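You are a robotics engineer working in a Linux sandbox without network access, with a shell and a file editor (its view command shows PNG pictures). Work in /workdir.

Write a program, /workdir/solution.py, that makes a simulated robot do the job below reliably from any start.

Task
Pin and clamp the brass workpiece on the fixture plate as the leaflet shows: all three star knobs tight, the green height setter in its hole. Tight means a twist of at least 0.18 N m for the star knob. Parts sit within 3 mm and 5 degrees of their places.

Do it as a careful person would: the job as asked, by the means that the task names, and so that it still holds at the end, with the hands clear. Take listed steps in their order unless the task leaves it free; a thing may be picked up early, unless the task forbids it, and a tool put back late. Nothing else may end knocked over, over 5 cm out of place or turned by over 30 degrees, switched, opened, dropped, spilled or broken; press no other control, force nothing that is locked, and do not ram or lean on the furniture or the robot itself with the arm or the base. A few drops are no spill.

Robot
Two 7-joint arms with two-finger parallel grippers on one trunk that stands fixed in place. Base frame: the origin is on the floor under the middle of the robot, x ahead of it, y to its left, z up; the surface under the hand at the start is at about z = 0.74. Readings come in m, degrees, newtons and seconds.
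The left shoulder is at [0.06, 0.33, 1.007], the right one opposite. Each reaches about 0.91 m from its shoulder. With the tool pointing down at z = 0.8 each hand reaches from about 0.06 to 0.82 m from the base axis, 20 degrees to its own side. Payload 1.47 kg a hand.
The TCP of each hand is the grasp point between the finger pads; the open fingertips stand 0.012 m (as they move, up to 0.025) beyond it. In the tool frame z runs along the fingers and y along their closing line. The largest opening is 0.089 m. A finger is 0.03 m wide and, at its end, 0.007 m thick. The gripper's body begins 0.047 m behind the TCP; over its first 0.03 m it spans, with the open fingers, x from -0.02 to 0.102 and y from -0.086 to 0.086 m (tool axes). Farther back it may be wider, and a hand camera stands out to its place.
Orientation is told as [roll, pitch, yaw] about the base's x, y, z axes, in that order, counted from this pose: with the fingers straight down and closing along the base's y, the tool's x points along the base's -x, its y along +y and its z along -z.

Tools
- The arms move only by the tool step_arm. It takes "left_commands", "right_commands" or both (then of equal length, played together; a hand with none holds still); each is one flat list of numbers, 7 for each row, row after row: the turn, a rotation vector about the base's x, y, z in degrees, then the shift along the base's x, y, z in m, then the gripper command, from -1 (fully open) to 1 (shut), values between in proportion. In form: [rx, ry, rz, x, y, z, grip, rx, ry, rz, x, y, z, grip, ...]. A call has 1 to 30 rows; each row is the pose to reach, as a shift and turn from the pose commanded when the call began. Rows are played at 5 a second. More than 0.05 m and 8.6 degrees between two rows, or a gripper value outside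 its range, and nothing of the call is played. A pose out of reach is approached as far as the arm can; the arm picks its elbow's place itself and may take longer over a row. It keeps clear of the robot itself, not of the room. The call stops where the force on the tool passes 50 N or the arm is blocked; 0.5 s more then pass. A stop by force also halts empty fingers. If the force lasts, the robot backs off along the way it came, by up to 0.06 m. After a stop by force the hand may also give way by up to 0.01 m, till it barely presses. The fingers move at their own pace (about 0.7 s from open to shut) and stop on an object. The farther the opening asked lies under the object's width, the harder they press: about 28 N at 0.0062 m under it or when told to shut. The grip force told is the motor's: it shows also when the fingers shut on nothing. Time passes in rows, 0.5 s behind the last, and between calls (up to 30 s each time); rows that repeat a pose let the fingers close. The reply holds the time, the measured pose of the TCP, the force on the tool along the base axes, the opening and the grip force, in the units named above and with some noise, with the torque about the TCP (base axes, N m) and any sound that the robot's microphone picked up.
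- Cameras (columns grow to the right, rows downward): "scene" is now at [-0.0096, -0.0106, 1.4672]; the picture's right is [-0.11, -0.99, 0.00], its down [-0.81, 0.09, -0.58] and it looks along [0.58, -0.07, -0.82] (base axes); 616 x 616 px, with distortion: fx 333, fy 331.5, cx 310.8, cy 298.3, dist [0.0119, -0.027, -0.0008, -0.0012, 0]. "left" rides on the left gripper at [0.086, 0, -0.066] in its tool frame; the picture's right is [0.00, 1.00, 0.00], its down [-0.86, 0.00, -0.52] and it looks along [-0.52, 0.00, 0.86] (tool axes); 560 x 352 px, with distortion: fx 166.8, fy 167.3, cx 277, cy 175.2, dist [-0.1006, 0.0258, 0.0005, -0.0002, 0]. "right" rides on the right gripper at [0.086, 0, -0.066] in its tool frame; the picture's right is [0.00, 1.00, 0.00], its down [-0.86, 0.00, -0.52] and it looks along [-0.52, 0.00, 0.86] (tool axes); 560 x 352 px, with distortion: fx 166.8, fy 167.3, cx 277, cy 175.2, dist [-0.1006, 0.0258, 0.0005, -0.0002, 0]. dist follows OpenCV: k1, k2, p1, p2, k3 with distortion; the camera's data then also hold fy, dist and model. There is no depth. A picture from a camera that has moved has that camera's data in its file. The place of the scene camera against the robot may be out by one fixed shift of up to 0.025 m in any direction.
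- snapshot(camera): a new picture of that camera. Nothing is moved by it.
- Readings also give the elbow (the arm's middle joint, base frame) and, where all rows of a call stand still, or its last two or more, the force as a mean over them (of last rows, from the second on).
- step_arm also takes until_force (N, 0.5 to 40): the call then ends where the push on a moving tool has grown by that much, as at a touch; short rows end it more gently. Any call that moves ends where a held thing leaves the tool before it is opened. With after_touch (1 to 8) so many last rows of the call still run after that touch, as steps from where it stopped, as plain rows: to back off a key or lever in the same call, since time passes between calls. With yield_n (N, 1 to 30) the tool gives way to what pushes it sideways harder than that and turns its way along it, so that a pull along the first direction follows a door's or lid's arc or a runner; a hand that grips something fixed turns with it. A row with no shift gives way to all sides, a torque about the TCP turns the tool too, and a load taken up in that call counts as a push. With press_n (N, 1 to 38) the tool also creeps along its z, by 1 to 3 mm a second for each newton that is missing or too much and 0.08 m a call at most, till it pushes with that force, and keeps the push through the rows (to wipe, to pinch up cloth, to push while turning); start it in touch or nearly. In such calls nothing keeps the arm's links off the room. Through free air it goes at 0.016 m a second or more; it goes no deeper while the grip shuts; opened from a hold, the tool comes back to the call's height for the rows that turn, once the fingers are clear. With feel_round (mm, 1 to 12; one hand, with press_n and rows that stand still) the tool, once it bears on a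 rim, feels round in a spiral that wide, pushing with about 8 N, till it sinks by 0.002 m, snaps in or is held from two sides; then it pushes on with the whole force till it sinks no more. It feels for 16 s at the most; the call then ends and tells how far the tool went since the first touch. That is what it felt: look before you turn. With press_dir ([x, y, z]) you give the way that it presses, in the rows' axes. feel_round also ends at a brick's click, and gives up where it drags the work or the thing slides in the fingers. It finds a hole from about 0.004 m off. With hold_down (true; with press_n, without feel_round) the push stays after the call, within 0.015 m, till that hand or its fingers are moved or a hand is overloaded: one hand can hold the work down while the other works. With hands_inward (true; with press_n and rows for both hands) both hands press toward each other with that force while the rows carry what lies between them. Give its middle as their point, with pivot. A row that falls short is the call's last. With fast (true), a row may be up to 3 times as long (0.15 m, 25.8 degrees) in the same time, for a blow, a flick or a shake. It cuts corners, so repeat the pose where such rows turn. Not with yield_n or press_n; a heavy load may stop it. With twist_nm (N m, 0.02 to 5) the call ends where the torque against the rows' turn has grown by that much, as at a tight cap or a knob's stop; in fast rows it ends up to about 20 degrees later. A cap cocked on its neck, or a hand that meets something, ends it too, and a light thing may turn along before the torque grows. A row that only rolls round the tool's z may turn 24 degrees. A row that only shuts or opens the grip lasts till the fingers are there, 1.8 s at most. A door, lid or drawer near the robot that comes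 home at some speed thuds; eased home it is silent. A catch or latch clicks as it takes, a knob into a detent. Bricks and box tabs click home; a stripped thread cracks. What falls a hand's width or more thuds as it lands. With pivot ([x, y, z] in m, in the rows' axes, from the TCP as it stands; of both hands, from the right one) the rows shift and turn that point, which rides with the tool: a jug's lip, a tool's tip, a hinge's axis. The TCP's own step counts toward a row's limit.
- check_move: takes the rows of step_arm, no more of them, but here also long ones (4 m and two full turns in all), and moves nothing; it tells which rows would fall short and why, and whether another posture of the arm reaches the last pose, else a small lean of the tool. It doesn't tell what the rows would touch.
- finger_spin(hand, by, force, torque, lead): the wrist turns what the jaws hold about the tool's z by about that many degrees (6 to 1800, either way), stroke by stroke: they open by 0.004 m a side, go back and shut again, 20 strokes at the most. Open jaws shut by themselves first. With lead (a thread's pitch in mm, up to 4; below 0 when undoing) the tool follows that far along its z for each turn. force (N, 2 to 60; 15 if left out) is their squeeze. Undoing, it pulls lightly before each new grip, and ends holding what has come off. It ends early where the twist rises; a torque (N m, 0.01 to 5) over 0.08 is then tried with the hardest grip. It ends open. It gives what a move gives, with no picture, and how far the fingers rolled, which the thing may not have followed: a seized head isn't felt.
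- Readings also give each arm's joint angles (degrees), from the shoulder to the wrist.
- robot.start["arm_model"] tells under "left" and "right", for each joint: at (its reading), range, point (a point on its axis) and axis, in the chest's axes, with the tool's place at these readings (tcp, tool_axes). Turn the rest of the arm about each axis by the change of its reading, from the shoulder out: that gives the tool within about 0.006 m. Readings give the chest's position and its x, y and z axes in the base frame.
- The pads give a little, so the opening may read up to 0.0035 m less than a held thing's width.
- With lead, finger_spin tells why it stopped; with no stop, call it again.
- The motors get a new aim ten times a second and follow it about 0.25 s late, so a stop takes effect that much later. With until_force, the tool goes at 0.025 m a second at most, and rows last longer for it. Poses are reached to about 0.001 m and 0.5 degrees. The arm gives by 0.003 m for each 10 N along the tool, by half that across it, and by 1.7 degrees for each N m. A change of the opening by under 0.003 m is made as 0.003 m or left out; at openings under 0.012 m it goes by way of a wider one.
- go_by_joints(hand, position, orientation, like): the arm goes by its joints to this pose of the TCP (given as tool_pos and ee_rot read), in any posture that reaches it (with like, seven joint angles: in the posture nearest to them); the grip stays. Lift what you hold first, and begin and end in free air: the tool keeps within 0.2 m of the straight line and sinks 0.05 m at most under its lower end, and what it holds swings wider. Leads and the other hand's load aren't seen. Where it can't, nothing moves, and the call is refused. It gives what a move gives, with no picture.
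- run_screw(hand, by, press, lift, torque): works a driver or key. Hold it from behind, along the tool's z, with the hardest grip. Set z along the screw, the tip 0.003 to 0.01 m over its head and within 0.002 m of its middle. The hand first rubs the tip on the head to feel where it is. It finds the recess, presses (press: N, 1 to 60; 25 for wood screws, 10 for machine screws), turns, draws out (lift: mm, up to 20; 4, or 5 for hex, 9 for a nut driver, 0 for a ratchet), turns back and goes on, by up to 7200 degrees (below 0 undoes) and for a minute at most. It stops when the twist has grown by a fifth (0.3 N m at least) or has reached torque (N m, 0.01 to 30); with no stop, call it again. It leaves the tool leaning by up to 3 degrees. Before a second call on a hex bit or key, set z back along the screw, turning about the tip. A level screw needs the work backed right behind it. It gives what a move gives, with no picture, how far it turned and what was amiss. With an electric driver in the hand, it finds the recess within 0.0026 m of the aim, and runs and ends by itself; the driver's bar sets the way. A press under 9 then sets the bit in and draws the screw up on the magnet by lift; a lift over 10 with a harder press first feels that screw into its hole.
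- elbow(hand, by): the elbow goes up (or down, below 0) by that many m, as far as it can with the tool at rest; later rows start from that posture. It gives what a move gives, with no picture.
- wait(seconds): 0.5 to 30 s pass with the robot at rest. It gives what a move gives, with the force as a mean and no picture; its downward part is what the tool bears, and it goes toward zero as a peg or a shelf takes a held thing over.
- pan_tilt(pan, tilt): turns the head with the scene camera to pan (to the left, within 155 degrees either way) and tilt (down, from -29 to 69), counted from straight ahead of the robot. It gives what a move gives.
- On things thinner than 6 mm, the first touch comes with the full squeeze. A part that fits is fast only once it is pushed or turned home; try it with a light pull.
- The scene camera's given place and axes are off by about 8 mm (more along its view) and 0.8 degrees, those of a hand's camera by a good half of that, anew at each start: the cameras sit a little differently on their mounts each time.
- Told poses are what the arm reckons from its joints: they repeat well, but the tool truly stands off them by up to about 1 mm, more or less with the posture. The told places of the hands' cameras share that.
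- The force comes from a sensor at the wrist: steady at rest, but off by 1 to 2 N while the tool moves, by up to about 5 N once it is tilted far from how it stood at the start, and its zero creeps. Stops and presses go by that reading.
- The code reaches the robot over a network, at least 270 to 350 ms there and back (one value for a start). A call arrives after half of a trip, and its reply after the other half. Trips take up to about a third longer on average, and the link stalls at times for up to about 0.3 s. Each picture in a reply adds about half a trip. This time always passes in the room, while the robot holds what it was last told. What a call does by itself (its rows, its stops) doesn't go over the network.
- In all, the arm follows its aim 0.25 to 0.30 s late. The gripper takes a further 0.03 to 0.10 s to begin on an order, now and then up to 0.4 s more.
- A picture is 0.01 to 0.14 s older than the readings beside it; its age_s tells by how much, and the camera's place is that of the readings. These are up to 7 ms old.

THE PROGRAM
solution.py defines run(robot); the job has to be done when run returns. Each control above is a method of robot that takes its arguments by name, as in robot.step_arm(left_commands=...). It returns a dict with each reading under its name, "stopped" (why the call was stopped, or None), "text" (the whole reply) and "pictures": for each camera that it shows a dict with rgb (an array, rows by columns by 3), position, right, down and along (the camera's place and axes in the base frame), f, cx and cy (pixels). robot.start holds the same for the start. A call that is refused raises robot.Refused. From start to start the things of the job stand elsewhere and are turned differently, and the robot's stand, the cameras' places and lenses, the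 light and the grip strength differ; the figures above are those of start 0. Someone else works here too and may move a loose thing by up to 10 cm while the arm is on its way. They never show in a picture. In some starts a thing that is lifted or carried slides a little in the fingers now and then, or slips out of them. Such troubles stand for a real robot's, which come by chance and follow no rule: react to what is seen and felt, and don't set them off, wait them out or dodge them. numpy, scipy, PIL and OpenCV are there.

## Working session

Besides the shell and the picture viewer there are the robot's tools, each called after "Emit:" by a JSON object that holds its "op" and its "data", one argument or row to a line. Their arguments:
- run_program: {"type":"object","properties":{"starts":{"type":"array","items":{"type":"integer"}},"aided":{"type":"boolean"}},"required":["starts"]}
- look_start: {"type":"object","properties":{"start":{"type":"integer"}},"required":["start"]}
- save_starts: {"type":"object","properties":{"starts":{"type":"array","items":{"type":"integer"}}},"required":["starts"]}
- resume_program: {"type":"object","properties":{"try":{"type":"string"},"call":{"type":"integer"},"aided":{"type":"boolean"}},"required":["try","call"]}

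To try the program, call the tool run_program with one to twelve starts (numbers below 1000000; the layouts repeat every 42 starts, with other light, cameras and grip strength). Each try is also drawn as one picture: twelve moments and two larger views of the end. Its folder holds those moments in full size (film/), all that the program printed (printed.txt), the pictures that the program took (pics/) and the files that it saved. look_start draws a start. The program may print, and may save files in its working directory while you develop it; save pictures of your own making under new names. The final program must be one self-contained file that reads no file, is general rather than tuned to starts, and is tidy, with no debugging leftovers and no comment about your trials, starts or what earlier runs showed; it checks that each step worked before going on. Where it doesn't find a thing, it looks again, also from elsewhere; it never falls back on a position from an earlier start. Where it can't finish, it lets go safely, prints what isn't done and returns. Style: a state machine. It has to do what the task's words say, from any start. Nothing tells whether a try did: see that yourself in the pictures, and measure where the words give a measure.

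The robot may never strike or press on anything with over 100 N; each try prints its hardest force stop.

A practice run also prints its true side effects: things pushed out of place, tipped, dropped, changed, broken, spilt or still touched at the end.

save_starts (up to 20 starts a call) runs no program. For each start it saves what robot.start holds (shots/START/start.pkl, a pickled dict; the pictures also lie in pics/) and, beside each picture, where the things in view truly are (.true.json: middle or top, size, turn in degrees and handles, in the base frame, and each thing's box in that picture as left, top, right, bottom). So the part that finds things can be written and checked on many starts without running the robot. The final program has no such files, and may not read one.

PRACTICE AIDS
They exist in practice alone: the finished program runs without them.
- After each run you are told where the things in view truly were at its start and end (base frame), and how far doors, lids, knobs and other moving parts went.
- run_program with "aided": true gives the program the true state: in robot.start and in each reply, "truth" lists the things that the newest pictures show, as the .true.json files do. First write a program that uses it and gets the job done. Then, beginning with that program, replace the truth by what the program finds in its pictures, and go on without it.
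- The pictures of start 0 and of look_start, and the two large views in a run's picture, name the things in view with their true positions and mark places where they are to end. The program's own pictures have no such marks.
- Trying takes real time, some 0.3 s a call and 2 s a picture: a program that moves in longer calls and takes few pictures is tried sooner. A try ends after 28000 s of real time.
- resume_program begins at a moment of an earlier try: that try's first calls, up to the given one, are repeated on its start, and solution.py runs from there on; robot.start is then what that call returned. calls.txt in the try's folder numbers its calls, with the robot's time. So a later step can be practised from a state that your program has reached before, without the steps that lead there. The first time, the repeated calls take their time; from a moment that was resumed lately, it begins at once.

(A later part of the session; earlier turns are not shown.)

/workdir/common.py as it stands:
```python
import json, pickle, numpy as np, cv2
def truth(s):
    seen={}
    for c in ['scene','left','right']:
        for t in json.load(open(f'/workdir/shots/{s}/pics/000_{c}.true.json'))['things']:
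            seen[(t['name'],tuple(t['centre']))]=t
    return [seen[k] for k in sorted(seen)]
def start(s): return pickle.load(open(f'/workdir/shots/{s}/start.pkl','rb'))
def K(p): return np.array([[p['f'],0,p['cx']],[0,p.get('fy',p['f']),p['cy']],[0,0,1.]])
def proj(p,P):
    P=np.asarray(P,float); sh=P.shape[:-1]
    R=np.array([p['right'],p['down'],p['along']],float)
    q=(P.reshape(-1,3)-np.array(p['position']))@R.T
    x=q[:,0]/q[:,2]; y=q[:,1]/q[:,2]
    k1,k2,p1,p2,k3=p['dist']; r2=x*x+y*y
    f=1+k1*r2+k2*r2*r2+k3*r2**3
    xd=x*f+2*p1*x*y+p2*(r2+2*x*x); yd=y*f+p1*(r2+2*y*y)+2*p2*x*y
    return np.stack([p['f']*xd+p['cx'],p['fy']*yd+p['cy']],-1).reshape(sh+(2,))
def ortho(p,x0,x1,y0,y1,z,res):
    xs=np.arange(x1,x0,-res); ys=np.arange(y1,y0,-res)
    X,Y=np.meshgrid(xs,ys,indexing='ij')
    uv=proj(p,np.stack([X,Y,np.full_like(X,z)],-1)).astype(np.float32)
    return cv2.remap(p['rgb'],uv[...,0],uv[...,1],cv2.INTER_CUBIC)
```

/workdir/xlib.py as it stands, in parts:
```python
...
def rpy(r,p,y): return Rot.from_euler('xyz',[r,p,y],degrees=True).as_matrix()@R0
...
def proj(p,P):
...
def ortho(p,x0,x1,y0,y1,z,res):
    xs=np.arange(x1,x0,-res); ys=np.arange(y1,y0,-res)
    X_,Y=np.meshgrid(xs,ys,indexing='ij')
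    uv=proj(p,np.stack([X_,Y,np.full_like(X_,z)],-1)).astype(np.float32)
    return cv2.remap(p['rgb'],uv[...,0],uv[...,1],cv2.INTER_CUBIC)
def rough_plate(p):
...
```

Emit:
{"op": "run_program", "data": {
  "starts": [0,1,3,5],
  "aided": true
}}

```text
start 0: the program ran to its end; ended at 111 s after 79 calls; force stops 0; side effects: none; picture: runs/006_start0/film.png
truly, at the start (base frame, m): dowel pin middle [0.674, 0.127, 0.758], turned 140.0 degrees; dowel pin middle [0.673, 0.012, 0.758], turned -13.0 degrees; brown spoil board middle [0.392, -0.371, 0.746], turned 100.0 degrees; brass workpiece middle [0.386, 0.086, 0.745], turned -96.0 degrees; black heel post middle [0.652, 0.257, 0.749], turned 91.0 degrees; red strap clamp middle [0.794, 0.227, 0.745], turned 59.0 degrees; black heel post middle [0.47, 0.137, 0.761], turned 174.0 degrees; red strap clamp middle [0.391, 0.205, 0.745], turned 163.0 degrees; black heel post middle [0.629, 0.079, 0.761], turned 83.0 degrees; red strap clamp middle [0.418, 0.279, 0.745], turned -161.0 degrees; green height setter middle [0.594, 0.143, 0.753], turned -159.0 degrees; star knob middle [0.415, -0.251, 0.754], turned -159.0 degrees; star knob middle [0.39, -0.052, 0.754], turned 91.0 degrees; star knob middle [0.665, -0.176, 0.754], turned 23.0 degrees; knob holder middle [0.583, -0.26, 0.759], turned -90.0 degrees; pin holder middle [0.563, 0.235, 0.748], turned -90.0 degrees
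truly, at the end (base frame, m): dowel pin middle [0.674, 0.127, 0.758], turned 140.0 degrees; dowel pin middle [0.673, 0.012, 0.758], turned -13.0 degrees; brown spoil board middle [0.392, -0.371, 0.746], turned 100.0 degrees; brass workpiece middle [0.386, 0.086, 0.745], turned -96.0 degrees; black heel post middle [0.652, 0.257, 0.749], turned 91.0 degrees; red strap clamp middle [0.794, 0.227, 0.745], turned 59.0 degrees; black heel post middle [0.47, 0.137, 0.761], turned 174.0 degrees; red strap clamp middle [0.391, 0.205, 0.745], turned 163.0 degrees; black heel post middle [0.629, 0.079, 0.761], turned 83.0 degrees; red strap clamp middle [0.418, 0.279, 0.745], turned -161.0 degrees; green height setter middle [0.594, 0.143, 0.753], turned -159.0 degrees; star knob middle [0.415, -0.251, 0.754], turned -159.0 degrees; star knob middle [0.39, -0.052, 0.754], turned 91.0 degrees; star knob middle [0.665, -0.176, 0.754], turned 23.0 degrees; tallest rib middle [0.39, -0.506, 0.807], turned -90.0 degrees; shortest rib middle [0.39, -0.578, 0.78], turned -90.0 degrees
.0205 0.795 ] [-0.2  0.3 -0. ] err mm [-0.1 -0.7  0. ] deg [ 0.2 -0.3  0.1] F [0.1, 0.3, 0.2] M [-0.02, 0.03, 0.01] w 0.0 21.7 stop None
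clock: 104.3
left_tool_pos: [0.3001, 0.4595, 0.9999]
left_ee_rot: [0.1, 0.1, 0.1]
left_force: [0.0, 0.0, -0.2]
left_moment: [0.0, 0.01, 0.0]
left_width: 0.0888
left_finger_force: 0.0
left_joint angles: [62.0, -86.5, -44.9, 139.9, -50.7, 114.3, -147.9]
left_elbow: [-0.044, 0.604, 1.0622]
right_tool_pos: [0.5002, 0.0206, 0.7806]
right_ee_rot: [0.0, 0.0, 0.1]
right_force: [-0.2, -0.2, 0.8]
right_moment: [0.0, 0.01, 0.0]
right_width: 0.0
right_finger_force: 22.9
right_joint angles: [163.2, -65.8, -106.5, 100.8, -68.0, 70.6, -103.4]
right_elbow: [0.3362, -0.361, 1.1141]
right joints allow a turn about the tool's z of: [290.0, -70.0]
chest position: [0.0001, 0.0001, 1.007]
chest axes: [[1.0, 0.0, 0.0], [0.0, 1.0, 0.0], [0.0, 0.0, 1.0]]
head pan, tilt: [-6.6, 54.6]
stopped in row 6 (right hand): the force on the tool changed by as much as was asked; the commanded pose now lies on the row's line, as far along as the tool got []
t=104.3 right -> [0.5005 0.0205 0.76  ] [0.  0.  0.1] err mm [-0.3  0.1 20.6] deg [0. 0. 0.] F [-0.2, -0.2, 0.8] M [0.0, 0.01, 0.0] w 0.0 22.9 stop stopped in row 6 (right hand): the force on the tool changed by as much as was asked; the commanded pose now lies on the row's line, as far along as the tool got
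clock: 105.6
left_tool_pos: [0.3001, 0.4595, 0.9999]
left_ee_rot: [0.1, 0.1, 0.1]
left_force: [0.1, 0.0, -0.1]
left_mean force: [0.03, 0.04, -0.13]
left_moment: [-0.01, 0.02, -0.01]
left_width: 0.0888
left_finger_force: 0.0
left_joint angles: [62.0, -86.5, -44.9, 139.9, -50.7, 114.3, -147.9]
left_elbow: [-0.044, 0.604, 1.0622]
right_tool_pos: [0.5003, 0.0206, 0.7806]
right_ee_rot: [0.0, 0.0, 0.1]
right_force: [0.1, 0.2, 0.4]
right_mean force: [0.01, 0.12, 0.47]
right_moment: [-0.01, 0.04, 0.0]
right_width: 0.0
right_finger_force: 22.4
right_joint angles: [163.2, -65.8, -106.5, 100.9, -68.0, 70.6, -103.4]
right_elbow: [0.3362, -0.361, 1.1141]
chest position: [0.0001, 0.0001, 1.007]
chest axes: [[1.0, 0.0, 0.0], [0.0, 1.0, 0.0], [0.0, 0.0, 1.0]]
head pan, tilt: [-6.6, 54.6]
t=107.6 right -> [0.513 0.008 0.875] [0.  0.  0.1] err mm [-0.4 -0.5 -0.1] deg [-0.1  0.2  0. ] F [0.3, 0.0, 0.3] M [0.01, 0.07, 0.0] w 0.0888 0.0 stop None
t=111.2 right -> [ 0.3  -0.46  1.  ] [-0.1  0.2  0.1] err mm [0.  0.3 0.3] deg [ 0.  -0.1  0. ] F [-0.5, 0.1, 0.5] M [-0.03, -0.06, 0.0] w 0.0888 0.0 stop None
171.05537867546082

start 1: the program ran to its end; ended at 115 s after 79 calls; force stops 0; side effects: none; picture: runs/006_start1/film.png
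truly, at the start (base frame, m): dowel pin middle [0.533, 0.169, 0.758], turned -73.0 degrees; dowel pin middle [0.493, 0.157, 0.758], turned 85.0 degrees; brown spoil board middle [0.536, -0.365, 0.746], turned 63.0 degrees; brass workpiece middle [0.416, -0.261, 0.745], turned -9.0 degrees; black heel post middle [0.719, 0.306, 0.761], turned -106.0 degrees; red strap clamp middle [0.407, 0.199, 0.745], turned 158.0 degrees; black heel post middle [0.674, -0.051, 0.761], turned 123.0 degrees; red strap clamp middle [0.389, 0.123, 0.745], turned 157.0 degrees; black heel post middle [0.452, 0.319, 0.761], turned 20.0 degrees; red strap clamp middle [0.414, 0.035, 0.745], turned -130.0 degrees; green height setter middle [0.684, 0.056, 0.755], turned 42.0 degrees; star knob middle [0.456, -0.173, 0.754], turned 121.0 degrees; star knob middle [0.558, -0.214, 0.754], turned 140.0 degrees; star knob middle [0.437, -0.349, 0.754], turned -63.0 degrees; knob holder middle [0.633, -0.26, 0.759], turned -90.0 degrees; tallest rib middle [0.44, -0.506, 0.807], turned -90.0 degrees
truly, at the end (base frame, m): dowel pin middle [0.533, 0.169, 0.758], turned -73.0 degrees; dowel pin middle [0.493, 0.157, 0.758], turned 85.0 degrees; brown spoil board middle [0.536, -0.365, 0.746], turned 63.0 degrees; brass workpiece middle [0.416, -0.261, 0.745], turned -9.0 degrees; black heel post middle [0.719, 0.306, 0.761], turned -106.0 degrees; red strap clamp middle [0.407, 0.199, 0.745], turned 158.0 degrees; black heel post middle [0.674, -0.051, 0.761], turned 123.0 degrees; red strap clamp middle [0.389, 0.123, 0.745], turned 157.0 degrees; black heel post middle [0.452, 0.319, 0.761], turned 20.0 degrees; red strap clamp middle [0.414, 0.035, 0.745], turned -130.0 degrees;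 green height setter middle [0.684, 0.056, 0.755], turned 42.0 degrees; star knob middle [0.456, -0.173, 0.754], turned 121.0 degrees; star knob middle [0.558, -0.214, 0.754], turned 140.0 degrees; star knob middle [0.437, -0.349, 0.754], turned -63.0 degrees; tallest rib middle [0.44, -0.506, 0.807], turned -90.0 degrees; shortest rib middle [0.44, -0.578, 0.78], turned -90.0 degrees
3  0.1] err mm [ 0.2  0.6 -0.1] deg [0. 0. 0.] F [-0.3, 0.1, -0.3] M [-0.02, -0.06, 0.0] w 0.0 17.8 stop None
clock: 106.9
left_tool_pos: [0.3, 0.4593, 0.9996]
left_ee_rot: [-0.2, -0.2, 0.1]
left_force: [0.0, -0.4, 0.2]
left_moment: [0.07, -0.01, 0.0]
left_width: 0.0889
left_finger_force: 0.0
left_joint angles: [69.8, -94.3, -43.0, 138.8, -53.6, 122.2, -142.1]
left_elbow: [-0.0079, 0.6189, 1.0231]
right_tool_pos: [0.5344, 0.0088, 0.7804]
right_ee_rot: [-0.3, -0.3, 0.1]
right_force: [-0.5, 0.2, 0.7]
right_moment: [-0.07, -0.05, 0.0]
right_width: 0.0
right_finger_force: 17.9
right_joint angles: [161.2, -80.8, -95.0, 94.7, -81.5, 84.6, -105.0]
right_elbow: [0.351, -0.374, 1.0491]
right joints allow a turn about the tool's z of: [290.0, -70.0]
chest position: [-0.0001, -0.0, 1.0071]
chest axes: [[1.0, 0.0, 0.0], [0.0, 1.0, 0.0], [0.0, 0.0, 1.0]]
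head pan, tilt: [-5.6, 54.9]
stopped in row 6 (right hand): the force on the tool changed by as much as was asked; the commanded pose now lies on the row's line, as far along as the tool got []
t=106.9 right -> [0.5345 0.0085 0.76  ] [-0.3 -0.3  0.1] err mm [-0.1  0.3 20.4] deg [0. 0. 0.] F [-0.5, 0.2, 0.7] M [-0.07, -0.05, 0.0] w 0.0 17.9 stop stopped in row 6 (right hand): the force on the tool changed by as much as was asked; the commanded pose now lies on the row's line, as far along as the tool got
clock: 108.3
left_tool_pos: [0.3001, 0.4594, 0.9996]
left_ee_rot: [-0.2, -0.2, 0.1]
left_force: [0.1, -0.4, 0.2]
left_mean force: [0.13, -0.47, 0.24]
left_moment: [0.06, 0.0, 0.01]
left_width: 0.0889
left_finger_force: 0.0
left_joint angles: [69.8, -94.3, -43.0, 138.8, -53.6, 122.2, -142.1]
left_elbow: [-0.0079, 0.6189, 1.0231]
right_tool_pos: [0.5345, 0.0088, 0.7804]
right_ee_rot: [-0.3, -0.3, 0.1]
right_force: [-0.2, 0.0, 0.4]
right_mean force: [-0.19, 0.14, 0.15]
right_moment: [-0.01, -0.02, 0.01]
right_width: 0.0
right_finger_force: 18.1
right_joint angles: [161.2, -80.8, -95.0, 94.7, -81.6, 84.5, -105.0]
right_elbow: [0.351, -0.374, 1.0491]
chest position: [-0.0001, -0.0, 1.0071]
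chest axes: [[1.0, 0.0, 0.0], [0.0, 1.0, 0.0], [0.0, 0.0, 1.0]]
head pan, tilt: [-5.6, 54.9]
t=110.3 right -> [ 0.547 -0.004  0.875] [-0.3 -0.3  0.1] err mm [ 0.2 -0.1 -0.1] deg [ 0.1 -0.1  0. ] F [-0.5, 0.1, 0.1] M [-0.03, -0.09, 0.0] w 0.0889 0.1 stop None
t=114.8 right -> [ 0.3  -0.46  1.  ] [-0.2 -0.4  0.1] err mm [ 0.9  0.1 -0.8] deg [-0.1 -0.  -0. ] F [-0.1, 0.3, 0.0] M [-0.05, -0.03, -0.01] w 0.0889 0.1 stop None
171.32819199562073

start 3: the program ran to its end; ended at 110 s after 79 calls; force stops 0; side effects: none; picture: runs/006_start3/film.png
truly, at the start (base frame, m): dowel pin middle [0.747, 0.158, 0.758], turned -108.0 degrees; dowel pin middle [0.804, 0.196, 0.758], turned 52.0 degrees; brown spoil board middle [0.553, -0.314, 0.746], turned -22.0 degrees; brass workpiece middle [0.472, -0.101, 0.745], turned 35.0 degrees; black heel post middle [0.735, -0.006, 0.761], turned 154.0 degrees; red strap clamp middle [0.487, 0.151, 0.745], turned -111.0 degrees; black heel post middle [0.482, -0.01, 0.761], turned -113.0 degrees; red strap clamp middle [0.424, 0.039, 0.745], turned -72.0 degrees; black heel post middle [0.725, -0.101, 0.761], turned 136.0 degrees; red strap clamp middle [0.477, 0.238, 0.745], turned -35.0 degrees; green height setter middle [0.551, 0.102, 0.755], turned 142.0 degrees; star knob middle [0.758, -0.456, 0.754], turned -61.0 degrees; star knob middle [0.484, -0.432, 0.754], turned -177.0 degrees; star knob middle [0.623, -0.465, 0.754], turned -52.0 degrees; knob holder middle [0.683, -0.36, 0.759], turned -90.0 degrees; tallest rib middle [0.49, -0.606, 0.807], turned -90.0 degrees
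truly, at the end (base frame, m): dowel pin middle [0.747, 0.158, 0.758], turned -108.0 degrees; dowel pin middle [0.804, 0.196, 0.758], turned 52.0 degrees; brown spoil board middle [0.553, -0.314, 0.746], turned -22.0 degrees; brass workpiece middle [0.472, -0.101, 0.745], turned 35.0 degrees; black heel post middle [0.735, -0.006, 0.761], turned 154.0 degrees; red strap clamp middle [0.487, 0.151, 0.745], turned -111.0 degrees; black heel post middle [0.482, -0.01, 0.761], turned -113.0 degrees; red strap clamp middle [0.424, 0.039, 0.745], turned -72.0 degrees; black heel post middle [0.725, -0.101, 0.761], turned 136.0 degrees; red strap clamp middle [0.477, 0.238, 0.745], turned -35.0 degrees; green height setter middle [0.551, 0.102, 0.755], turned 142.0 degrees; star knob middle [0.758, -0.456, 0.754], turned -61.0 degrees; star knob middle [0.484, -0.432, 0.754], turned -177.0 degrees; star knob middle [0.623, -0.465, 0.754], turned -52.0 degrees; tallest rib middle [0.49, -0.606, 0.807], turned -90.0 degrees; tail bone middle [0.49, -0.642, 0.765], turned -90.0 degrees
[ 0.1 -0.2  0.1] deg [-0.1  0.  -0.1] F [0.4, -0.1, 0.0] M [0.03, 0.07, -0.01] w 0.0 19.9 stop None
clock: 102.9
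left_tool_pos: [0.3, 0.4589, 1.0008]
left_ee_rot: [0.1, -0.1, -0.2]
left_force: [0.0, -0.1, -0.3]
left_moment: [0.01, 0.01, -0.01]
left_width: 0.0889
left_finger_force: 0.2
left_joint angles: [29.1, -58.3, -39.3, 144.0, -32.7, 87.7, -172.9]
left_elbow: [-0.1229, 0.4701, 1.196]
right_tool_pos: [0.6066, -0.1115, 0.7802]
right_ee_rot: [-0.3, -0.1, -0.1]
right_force: [0.0, 0.2, 0.3]
right_moment: [0.0, 0.04, -0.02]
right_width: 0.0
right_finger_force: 20.4
right_joint angles: [150.9, -68.2, -107.1, 93.7, -68.6, 73.0, -121.8]
right_elbow: [0.3271, -0.421, 1.1009]
right joints allow a turn about the tool's z of: [310.0, -50.0]
chest position: [-0.0002, -0.0001, 1.007]
chest axes: [[1.0, 0.0, 0.0], [0.0, 1.0, 0.0], [0.0, 0.0, 1.0]]
head pan, tilt: [-7.4, 51.7]
stopped in row 6 (right hand): the force on the tool changed by as much as was asked; the commanded pose now lies on the row's line, as far along as the tool got []
t=102.9 right -> [ 0.6065 -0.1115  0.76  ] [-0.4 -0.1 -0.2] err mm [ 0.1  0.  20.2] deg [ 0.1 -0.   0.1] F [0.0, 0.2, 0.3] M [0.0, 0.04, -0.02] w 0.0 20.4 stop stopped in row 6 (right hand): the force on the tool changed by as much as was asked; the commanded pose now lies on the row's line, as far along as the tool got
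clock: 104.2
left_tool_pos: [0.3, 0.4589, 1.0007]
left_ee_rot: [0.1, -0.1, -0.2]
left_force: [0.1, -0.1, -0.2]
left_mean force: [0.17, 0.03, -0.24]
left_moment: [0.0, 0.03, -0.01]
left_width: 0.0889
left_finger_force: 0.1
left_joint angles: [29.1, -58.3, -39.3, 144.0, -32.7, 87.7, -173.0]
left_elbow: [-0.1229, 0.4701, 1.196]
right_tool_pos: [0.6066, -0.1116, 0.7802]
right_ee_rot: [-0.3, -0.1, -0.1]
right_force: [0.1, 0.0, 0.2]
right_mean force: [-0.02, 0.08, 0.23]
right_moment: [0.01, 0.02, -0.01]
right_width: 0.0
right_finger_force: 20.1
right_joint angles: [150.9, -68.2, -107.1, 93.8, -68.6, 73.0, -121.8]
right_elbow: [0.3271, -0.421, 1.1009]
chest position: [-0.0002, -0.0001, 1.007]
chest axes: [[1.0, 0.0, 0.0], [0.0, 1.0, 0.0], [0.0, 0.0, 1.0]]
head pan, tilt: [-7.4, 51.7]
t=106.2 right -> [ 0.619 -0.124  0.875] [-0.3 -0.1 -0.1] err mm [-0.3 -0.3 -0.1] deg [ 0.2 -0.   0. ] F [-0.3, 0.4, 0.5] M [-0.05, -0.04, -0.01] w 0.0889 0.1 stop None
t=109.4 right -> [ 0.3  -0.46  1.  ] [-0.1 -0.1 -0.1] err mm [-0.2  0.8  0. ] deg [ 0.1 -0.3  0. ] F [0.0, 0.2, -0.3] M [-0.04, 0.01, 0.0] w 0.0889 0.1 stop None
173.8917272090912

start 5: the program ran to its end; ended at 111 s after 79 calls; force stops 0; side effects: none; picture: runs/006_start5/film.png
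truly, at the start (base frame, m): dowel pin middle [0.316, 0.163, 0.758], turned 72.0 degrees; dowel pin middle [0.653, 0.276, 0.758], turned 172.0 degrees; brown spoil board middle [0.392, -0.296, 0.746], turned 125.0 degrees; brass workpiece middle [0.356, -0.088, 0.745], turned -113.0 degrees; black heel post middle [0.617, 0.108, 0.761], turned 37.0 degrees; red strap clamp middle [0.359, 0.337, 0.745], turned 132.0 degrees; black heel post middle [0.596, -0.009, 0.761], turned -43.0 degrees; red strap clamp middle [0.451, 0.34, 0.745], turned -37.0 degrees; black heel post middle [0.482, 0.255, 0.761], turned 85.0 degrees; red strap clamp middle [0.413, 0.162, 0.745], turned -68.0 degrees; green height setter middle [0.344, 0.119, 0.755], turned -144.0 degrees; star knob middle [0.496, -0.224, 0.754], turned 170.0 degrees; star knob middle [0.421, 0.033, 0.754], turned 158.0 degrees; star knob middle [0.436, -0.072, 0.754], turned -7.0 degrees; pin holder middle [0.563, 0.285, 0.748], turned -90.0 degrees; knob holder middle [0.583, -0.21, 0.759], turned -90.0 degrees
truly, at the end (base frame, m): dowel pin middle [0.316, 0.163, 0.758], turned 72.0 degrees; dowel pin middle [0.653, 0.276, 0.758], turned 172.0 degrees; brown spoil board middle [0.392, -0.296, 0.746], turned 125.0 degrees; brass workpiece middle [0.356, -0.088, 0.745], turned -113.0 degrees; black heel post middle [0.617, 0.108, 0.761], turned 37.0 degrees; red strap clamp middle [0.359, 0.337, 0.745], turned 132.0 degrees; black heel post middle [0.596, -0.009, 0.761], turned -43.0 degrees; red strap clamp middle [0.451, 0.34, 0.745], turned -37.0 degrees; black heel post middle [0.482, 0.255, 0.761], turned 85.0 degrees; red strap clamp middle [0.413, 0.162, 0.745], turned -68.0 degrees; green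 height setter middle [0.344, 0.119, 0.755], turned -144.0 degrees; star knob middle [0.496, -0.224, 0.754], turned 170.0 degrees; star knob middle [0.421, 0.033, 0.754], turned 158.0 degrees; star knob middle [0.436, -0.072, 0.754], turned -7.0 degrees; tallest rib middle [0.39, -0.456, 0.807], turned -90.0 degrees; shortest rib middle [0.39, -0.528, 0.78], turned -90.0 degrees
0585 0.795 ] [-0.2  0.1  0. ] err mm [-0.4 -0.   0.3] deg [0. 0. 0.] F [0.0, 0.4, 0.1] M [-0.07, -0.02, 0.0] w 0.0 22.3 stop None
clock: 103.5
left_tool_pos: [0.2999, 0.4602, 1.0001]
left_ee_rot: [-0.3, 0.1, -0.3]
left_force: [-0.2, -0.1, 0.3]
left_moment: [0.02, -0.02, 0.0]
left_width: 0.0887
left_finger_force: 0.1
left_joint angles: [59.5, -84.4, -45.4, 140.0, -49.5, 111.9, -150.3]
left_elbow: [-0.0541, 0.5969, 1.0721]
right_tool_pos: [0.4769, 0.0585, 0.7807]
right_ee_rot: [-0.2, 0.1, 0.0]
right_force: [0.4, -0.2, 0.8]
right_moment: [-0.02, 0.0, 0.0]
right_width: 0.0
right_finger_force: 22.4
right_joint angles: [39.9, 33.1, 3.5, 103.7, -2.9, 43.5, -135.1]
right_elbow: [0.2139, -0.1969, 1.2239]
right joints allow a turn about the tool's z of: [350.0, -70.0]
chest position: [0.0002, 0.0001, 1.007]
chest axes: [[1.0, 0.0, 0.0], [0.0, 1.0, 0.0], [0.0, 0.0, 1.0]]
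head pan, tilt: [4.0, 56.3]
stopped in row 6 (right hand): the force on the tool changed by as much as was asked; the commanded pose now lies on the row's line, as far along as the tool got []
t=103.5 right -> [0.4765 0.0585 0.76  ] [-0.2  0.1  0. ] err mm [ 0.4 -0.  20.7] deg [0. 0. 0.] F [0.4, -0.2, 0.8] M [-0.02, 0.0, 0.0] w 0.0 22.4 stop stopped in row 6 (right hand): the force on the tool changed by as much as was asked; the commanded pose now lies on the row's line, as far along as the tool got
clock: 104.8
left_tool_pos: [0.2999, 0.4602, 1.0001]
left_ee_rot: [-0.3, 0.1, -0.3]
left_force: [-0.2, -0.3, 0.1]
left_mean force: [-0.21, -0.08, 0.3]
left_moment: [0.05, -0.02, -0.01]
left_width: 0.0887
left_finger_force: 0.0
left_joint angles: [59.5, -84.4, -45.4, 140.0, -49.5, 111.9, -150.3]
left_elbow: [-0.0541, 0.5969, 1.0721]
right_tool_pos: [0.4767, 0.0586, 0.7807]
right_ee_rot: [-0.2, 0.1, 0.0]
right_force: [0.2, 0.0, 0.7]
right_mean force: [0.17, -0.07, 0.67]
right_moment: [-0.03, 0.0, 0.0]
right_width: 0.0
right_finger_force: 22.2
right_joint angles: [39.9, 33.1, 3.5, 103.7, -2.9, 43.5, -135.1]
right_elbow: [0.2139, -0.1969, 1.2239]
chest position: [0.0002, 0.0001, 1.007]
chest axes: [[1.0, 0.0, 0.0], [0.0, 1.0, 0.0], [0.0, 0.0, 1.0]]
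head pan, tilt: [4.0, 56.3]
t=106.7 right -> [0.489 0.046 0.875] [-0.2  0.1  0. ] err mm [-0.3 -0.   0. ] deg [ 0.4  0.1 -0. ] F [-0.2, -0.1, -0.1] M [0.0, -0.04, 0.0] w 0.0887 0.1 stop None
t=111.2 right -> [ 0.3  -0.46  1.  ] [0.2 0.2 0. ] err mm [1.4 0.2 0.9] deg [ 0.  -0.1 -0. ] F [-0.1, -0.1, 0.3] M [0.0, -0.04, 0.0] w 0.0887 0.0 stop None
163.69866514205933
```

```bash
cd /workdir; cat > t2.py <<'E'
from common import *
import glob,sys
from scipy.optimize import least_squares
from scipy.spatial.transform import Rotation as Rot
from xlib import rpy, rough_plate
np.set_printoptions(suppress=True,precision=4,linewidth=200)
def samp(g,uv): return cv2.remap(g,uv[...,0].astype(np.float32).reshape(-1,uv.shape[-2]),uv[...,1].astype(np.float32).reshape(-1,uv.shape[-2]),cv2.INTER_LINEAR).reshape(uv.shape[:-1])
H=np.array([[(i-2)*.025,(4-j)*.025,0] for i in range(5) for j in range(9)])
def pnp(p,c,search=True):
    q=dict(p)
    if search:
        best=None
        for dz in (-0.016,-0.008,0,0.008,0.016):
            res=0.001
            o=ortho(p,c[0]-0.092,c[0]+0.092,c[1]-0.142,c[1]+0.142,c[2]+dz,res).mean(2).astype(np.float32)
            o=np.log(o+8); o-=cv2.GaussianBlur(o,(0,0),8)
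            T=np.zeros((141,241),np.float32); T[8:-8,8:-8]=1
            for i in range(5):
                for j in range(9): cv2.circle(T,(20+25*j,20+25*i),6,0,-1)
            T-=cv2.GaussianBlur(T,(0,0),8)
            r=cv2.matchTemplate(o,T,cv2.TM_CCOEFF_NORMED); _,mx,_,l=cv2.minMaxLoc(r)
            if best is None or mx>best[0]: best=(mx,np.array([c[0]+0.092-(l[1]+70)*res,c[1]+0.142-(l[0]+120)*res,c[2]+dz]))
        c=best[1]
    q['position']=p['position']-c
    g=p['rgb'].astype(np.float32).mean(2)
    for it in range(4):
        a=np.arange(24)*np.pi/12; D=np.c_[np.cos(a),np.sin(a),0*a]; rr=np.arange(0.002,0.0105,0.00025)
        pr=samp(g,proj(q,H[:,None,None]+D[None,:,None]*rr[None,None,:,None]))
        lo=pr[...,:4].mean(-1); hi=pr[...,-4:].mean(-1)
        rad=rr[0]-0.000125+0.00025*(1-np.clip((pr-lo[...,None])/(hi-lo+1e-6)[...,None],0,1)).sum(-1)
        A=np.c_[D[:,:2],np.ones(24)]; sol=rad@np.linalg.pinv(A).T; rs=(rad-sol@A.T).std(1)
        ok=(rs<(0.001 if it<2 else 0.0003))&((hi>lo*1.5).all(1))
        uv=proj(q,H+np.c_[sol[:,:2],0*rs])[ok]
        _,rv,tv=cv2.solvePnP(H[ok],uv,K(p),p['dist'])
        Rc=cv2.Rodrigues(rv)[0]; C=-Rc.T@tv.ravel()
        e=cv2.projectPoints(H[ok],rv,tv,K(p),p['dist'])[0][:,0]-uv
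        q['position']=C; q['right'],q['down'],q['along']=Rc
    return q,ok.sum(),e.std()
if __name__=='__main__':
  for s in (0,1,3,5):
    c=rough_plate(pickle.load(open(glob.glob(f'runs/006_start{s}/snap_001*')[0],'rb'))); print('start',s,c)
    for h in ('left','right'):
        P=[pickle.load(open(f,'rb')) for f in sorted(glob.glob(f'runs/006_start{s}/snap_*{h}_cal.pkl'))]
        Q=[pnp(p,c) for p in P]
        ax=lambda p:np.array([p['right'],p['down'],p['along']])
        p=P[0]; Rt=rpy(*p['state'][h+'_ee_rot'])
        print(h,'mount',Rt.T@(p['position']-p['state'][h+'_tool_pos']),Rt.T@p['along'],[(n,round(e,2)) for q,n,e in Q])
        def res(x,idx):
            dR=Rot.from_rotvec(x[3:6]).as_matrix(); Rp=Rot.from_rotvec([0,0,x[9]]).as_matrix()
            out=[]
            for i in idx:
                p,q=P[i],Q[i][0]
                R=dR@ax(p); C=p['position']+ax(p).T@x[:3]
                Rq=ax(q)@Rp.T; Cq=Rp@q['position']+x[6:9]
                out.append(np.r_[(C+R[2]*0.17-Cq-Rq[2]*0.17)*1000,Rot.from_matrix(R.T@Rq).as_rotvec(degrees=True)*2])
            return np.array(out)
        idx=range(len(P))
        r=least_squares(lambda x:res(x,idx).ravel(),np.r_[np.zeros(6),c,0],x_scale=0.001)
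        print('  d',r.x[:3]*1000,np.degrees(r.x[3:6]),'plate',r.x[6:9],np.degrees(r.x[9]))
        if s<2: print(res(r.x,idx).round(2))
        pickle.dump(r.x,open(f'runs/006_start{s}/cal_{h}.pkl','wb'))
E
python3 t2.py; grep -h "stop stopped" runs/006_start*/printed.txt | cut -c1-110
```

```text
start 0 [0.513 0.008 0.755]
left mount [ 0.0861 -0.0005 -0.0659] [-0.5176  0.0008  0.8556] [(np.int64(45), np.float64(0.07)), (np.int64(45), np.float64(0.06)), (np.int64(45), np.float64(0.06)), (np.int64(45), np.float64(0.06)), (np.int64(44), np.float64(0.09)), (np.int64(39), np.float64(0.07)), (np.int64(43), np.float64(0.07)), (np.int64(42), np.float64(0.08))]
  d [-0.8811 -1.4851 -3.0718] [ 0.2609 -0.1054 -0.1626] plate [ 0.5182 -0.0104  0.7559] -0.12487344735165891
[[ 0.16 -0.    0.    0.13  0.07 -0.02]
 [ 0.06 -0.06 -0.18  0.14 -0.11 -0.04]
 [-0.06 -0.15 -0.03  0.15 -0.34 -0.1 ]
 [-0.04  0.06 -0.11  0.14 -0.18  0.02]
 [ 0.05  0.05  0.11  0.09  0.13 -0.04]
 [-0.06 -0.12  0.01  0.17 -0.25  0.09]
 [-0.    0.17  0.22  0.07  0.03  0.01]
 [-0.1   0.05 -0.02  0.15 -0.03  0.04]]
right mount [ 0.0864 -0.0013 -0.0663] [-0.5179  0.001   0.8554] [(np.int64(45), np.float64(0.07)), (np.int64(44), np.float64(0.07)), (np.int64(44), np.float64(0.06)), (np.int64(45), np.float64(0.06)), (np.int64(45), np.float64(0.09)), (np.int64(38), np.float64(0.07)), (np.int64(42), np.float64(0.07)), (np.int64(39), np.float64(0.07))]
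  d [  0.3073   4.8652 -10.1369] [ 0.2595 -0.1301  0.3094] plate [ 0.5188 -0.0112  0.7566] -0.11914659811426227
[[-0.13 -0.07  0.22  0.03 -0.1   0.01]
 [ 0.01  0.25  0.17  0.09  0.01 -0.11]
 [-0.06 -0.13 -0.22  0.18 -0.1  -0.06]
 [ 0.02 -0.13  0.06  0.08 -0.28  0.04]
 [ 0.09  0.03  0.16  0.05  0.05 -0.06]
 [-0.03 -0.19  0.05  0.24 -0.36  0.08]
 [-0.03  0.01 -0.56 -0.31  0.02  0.01]
 [ 0.15  0.22  0.11  0.13 -0.18  0.01]]
start 1 [ 0.547 -0.004  0.755]
left mount [ 0.0862 -0.0006 -0.0659] [-0.5171 -0.0028  0.8559] [(np.int64(36), np.float64(0.07)), (np.int64(45), np.float64(0.06)), (np.int64(40), np.float64(0.07)), (np.int64(45), np.float64(0.08)), (np.int64(35), np.float64(0.07)), (np.int64(36), np.float64(0.06)), (np.int64(42), np.float64(0.06)), (np.int64(33), np.float64(0.07))]
  d [ 2.8813 -8.0336  8.3372] [ 0.4824 -1.1836  2.3889] plate [ 0.5591 -0.0043  0.7381] 2.635226894458878
[[-12.13   0.78  -0.17   0.    -0.26  -0.28]
 [  4.36   0.53  -0.57   0.34  -0.3   -0.3 ]
 [  0.29  17.18  -0.69   0.07  -0.17  -0.41]
 [  6.91 -14.23  -0.49  -0.53  -0.2   -0.25]
 [ -4.41  -0.63   2.88  -2.48  -0.58  -0.68]
 [  5.92   3.44   0.13   2.28  -0.66  -0.52]
 [ 10.99  -7.97  -1.28  -0.08   2.36  -0.65]
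 [-11.93   0.9    0.19   0.03  -0.66  -0.14]]
right mount [ 0.0861 -0.0013 -0.0667] [-0.517  -0.0013  0.856 ] [(np.int64(44), np.float64(0.06)), (np.int64(45), np.float64(0.06)), (np.int64(45), np.float64(0.06)), (np.int64(45), np.float64(0.08)), (np.int64(45), np.float64(0.08)), (np.int64(35), np.float64(0.07)), (np.int64(39), np.float64(0.08)), (np.int64(40), np.float64(0.08))]
  d [ 2.0395 -4.0571  4.6201] [ 0.0577  1.9486 -3.6758] plate [ 0.5666 -0.0103  0.7512] -4.36534659082739
[[ 0.03 -5.05  0.25  0.   -0.6   0.31]
 [-1.52 -2.74 -0.1  -0.6  -0.2   0.25]
 [-0.74 -0.62 -0.36 -0.66  0.26  0.36]
 [ 2.    0.18 -0.28 -0.14  0.51  0.38]
 [ 2.4  -2.37  0.02  3.25 -0.45  1.06]
 [ 0.27 17.66  0.95 -3.23 -0.3   1.1 ]
 [-2.63 -2.23 -0.58 -0.14  3.75  1.15]
 [ 0.2  -4.82  0.09  0.02 -0.62  0.34]]
start 3 [ 0.619 -0.124  0.755]
left mount [ 0.0871  0.0007 -0.0658] [-0.5172  0.0012  0.8559] [(np.int64(45), np.float64(0.07)), (np.int64(45), np.float64(0.06)), (np.int64(45), np.float64(0.06)), (np.int64(45), np.float64(0.06)), (np.int64(45), np.float64(0.07)), (np.int64(45), np.float64(0.06)), (np.int64(43), np.float64(0.08)), (np.int64(43), np.float64(0.08))]
  d [-0.9964  2.2088  3.8567] [0.4408 0.0436 0.1318] plate [ 0.6166 -0.1095  0.7559] -0.02718511681244763
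right mount [ 0.0873  0.0014 -0.0665] [-0.5165  0.0012  0.8562] [(np.int64(45), np.float64(0.06)), (np.int64(45), np.float64(0.06)), (np.int64(45), np.float64(0.06)), (np.int64(45), np.float64(0.06)), (np.int64(44), np.float64(0.08)), (np.int64(39), np.float64(0.06)), (np.int64(44), np.float64(0.07)), (np.int64(43), np.float64(0.07))]
  d [-1.2572 -2.7899 -3.585 ] [ 0.3796  0.1514 -0.169 ] plate [ 0.6172 -0.109   0.7562] 0.01987387417308523
start 5 [0.489 0.046 0.755]
left mount [ 0.0856  0.0005 -0.0659] [-0.5173 -0.0009  0.8559] [(np.int64(36), np.float64(0.08)), (np.int64(36), np.float64(0.07)), (np.int64(36), np.float64(0.07)), (np.int64(36), np.float64(0.07)), (np.int64(36), np.float64(0.08)), (np.int64(31), np.float64(0.08)), (np.int64(35), np.float64(0.08)), (np.int64(33), np.float64(0.07))]
  d [ 1.4092 -4.0287  4.5023] [-0.0506  0.4961 -0.3482] plate [0.4927 0.0393 0.7551] -0.04451088155419461
right mount [ 0.085  -0.0003 -0.066 ] [-0.5175 -0.0005  0.8557] [(np.int64(43), np.float64(0.07)), (np.int64(45), np.float64(0.06)), (np.int64(36), np.float64(0.05)), (np.int64(36), np.float64(0.06)), (np.int64(32), np.float64(0.08)), (np.int64(31), np.float64(0.07)), (np.int64(34), np.float64(0.07)), (np.int64(36), np.float64(0.07))]
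  d [-10.063   -6.9992   7.2056] [-0.1416 -3.7646  5.0057] plate [0.5008 0.0446 0.7485] 6.7316799757605
t=52.6 left -> [0.5005 0.0205 0.76  ] [ 0.2 -0.2  0. ] err mm [ 0.2  0.1 20.4] deg [-0.1 -0.  -0. ] F [0.0, 0.
t=104.3 right -> [0.5005 0.0205 0.76  ] [0.  0.  0.1] err mm [-0.3  0.1 20.6] deg [0. 0. 0.] F [-0.2, -0.2, 0.
t=53.0 left -> [0.5345 0.0085 0.76  ] [-0.3 -0.1  0. ] err mm [ 0.5  0.4 21. ] deg [0.1 0.  0.1] F [-0.3, -0.2
t=106.9 right -> [0.5345 0.0085 0.76  ] [-0.3 -0.3  0.1] err mm [-0.1  0.3 20.4] deg [0. 0. 0.] F [-0.5, 0.2, 
t=50.0 left -> [ 0.6065 -0.1115  0.76  ] [-0.1  0.   0. ] err mm [ 0.1  0.1 20.2] deg [0. 0. 0.] F [0.1, 0.0, 
t=102.9 right -> [ 0.6065 -0.1115  0.76  ] [-0.4 -0.1 -0.2] err mm [ 0.1  0.  20.2] deg [ 0.1 -0.   0.1] F [0.
t=52.4 left -> [0.4765 0.0585 0.76  ] [ 0.   0.1 -0.1] err mm [-0.1 -0.7 19.9] deg [0. 0. 0.] F [-0.2, 0.2, 0.
t=103.5 right -> [0.4765 0.0585 0.76  ] [-0.2  0.1  0. ] err mm [ 0.4 -0.  20.7] deg [0. 0. 0.] F [0.4, -0.2, 
```

```bash
cd /workdir; python3 - <<'E'
from common import *
import glob
ims=[pickle.load(open(f,'rb'))['rgb'][::-1,::-1] for f in sorted(glob.glob('runs/006_start3/snap_*survey.pkl'))]
ims+=[pickle.load(open(f,'rb'))['rgb'][::-1,::-1] for f in sorted(glob.glob('runs/006_start3/snap_*right_grip.pkl'))]
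ims+=[pickle.load(open(f,'rb'))['rgb'][::-1,::-1] for f in sorted(glob.glob('runs/006_start3/snap_*right_touch.pkl'))]
cv2.imwrite('v/a.png',np.vstack([np.hstack(ims[i*3:i*3+3]) for i in range(4)])[...,::-1])
for f in sorted(glob.glob('runs/006_start3/snap_*right_grip.pkl')): print(pickle.load(open(f,'rb'))['state']['right_width'])
E
```

```text
0.058
0.0268
0.0
```

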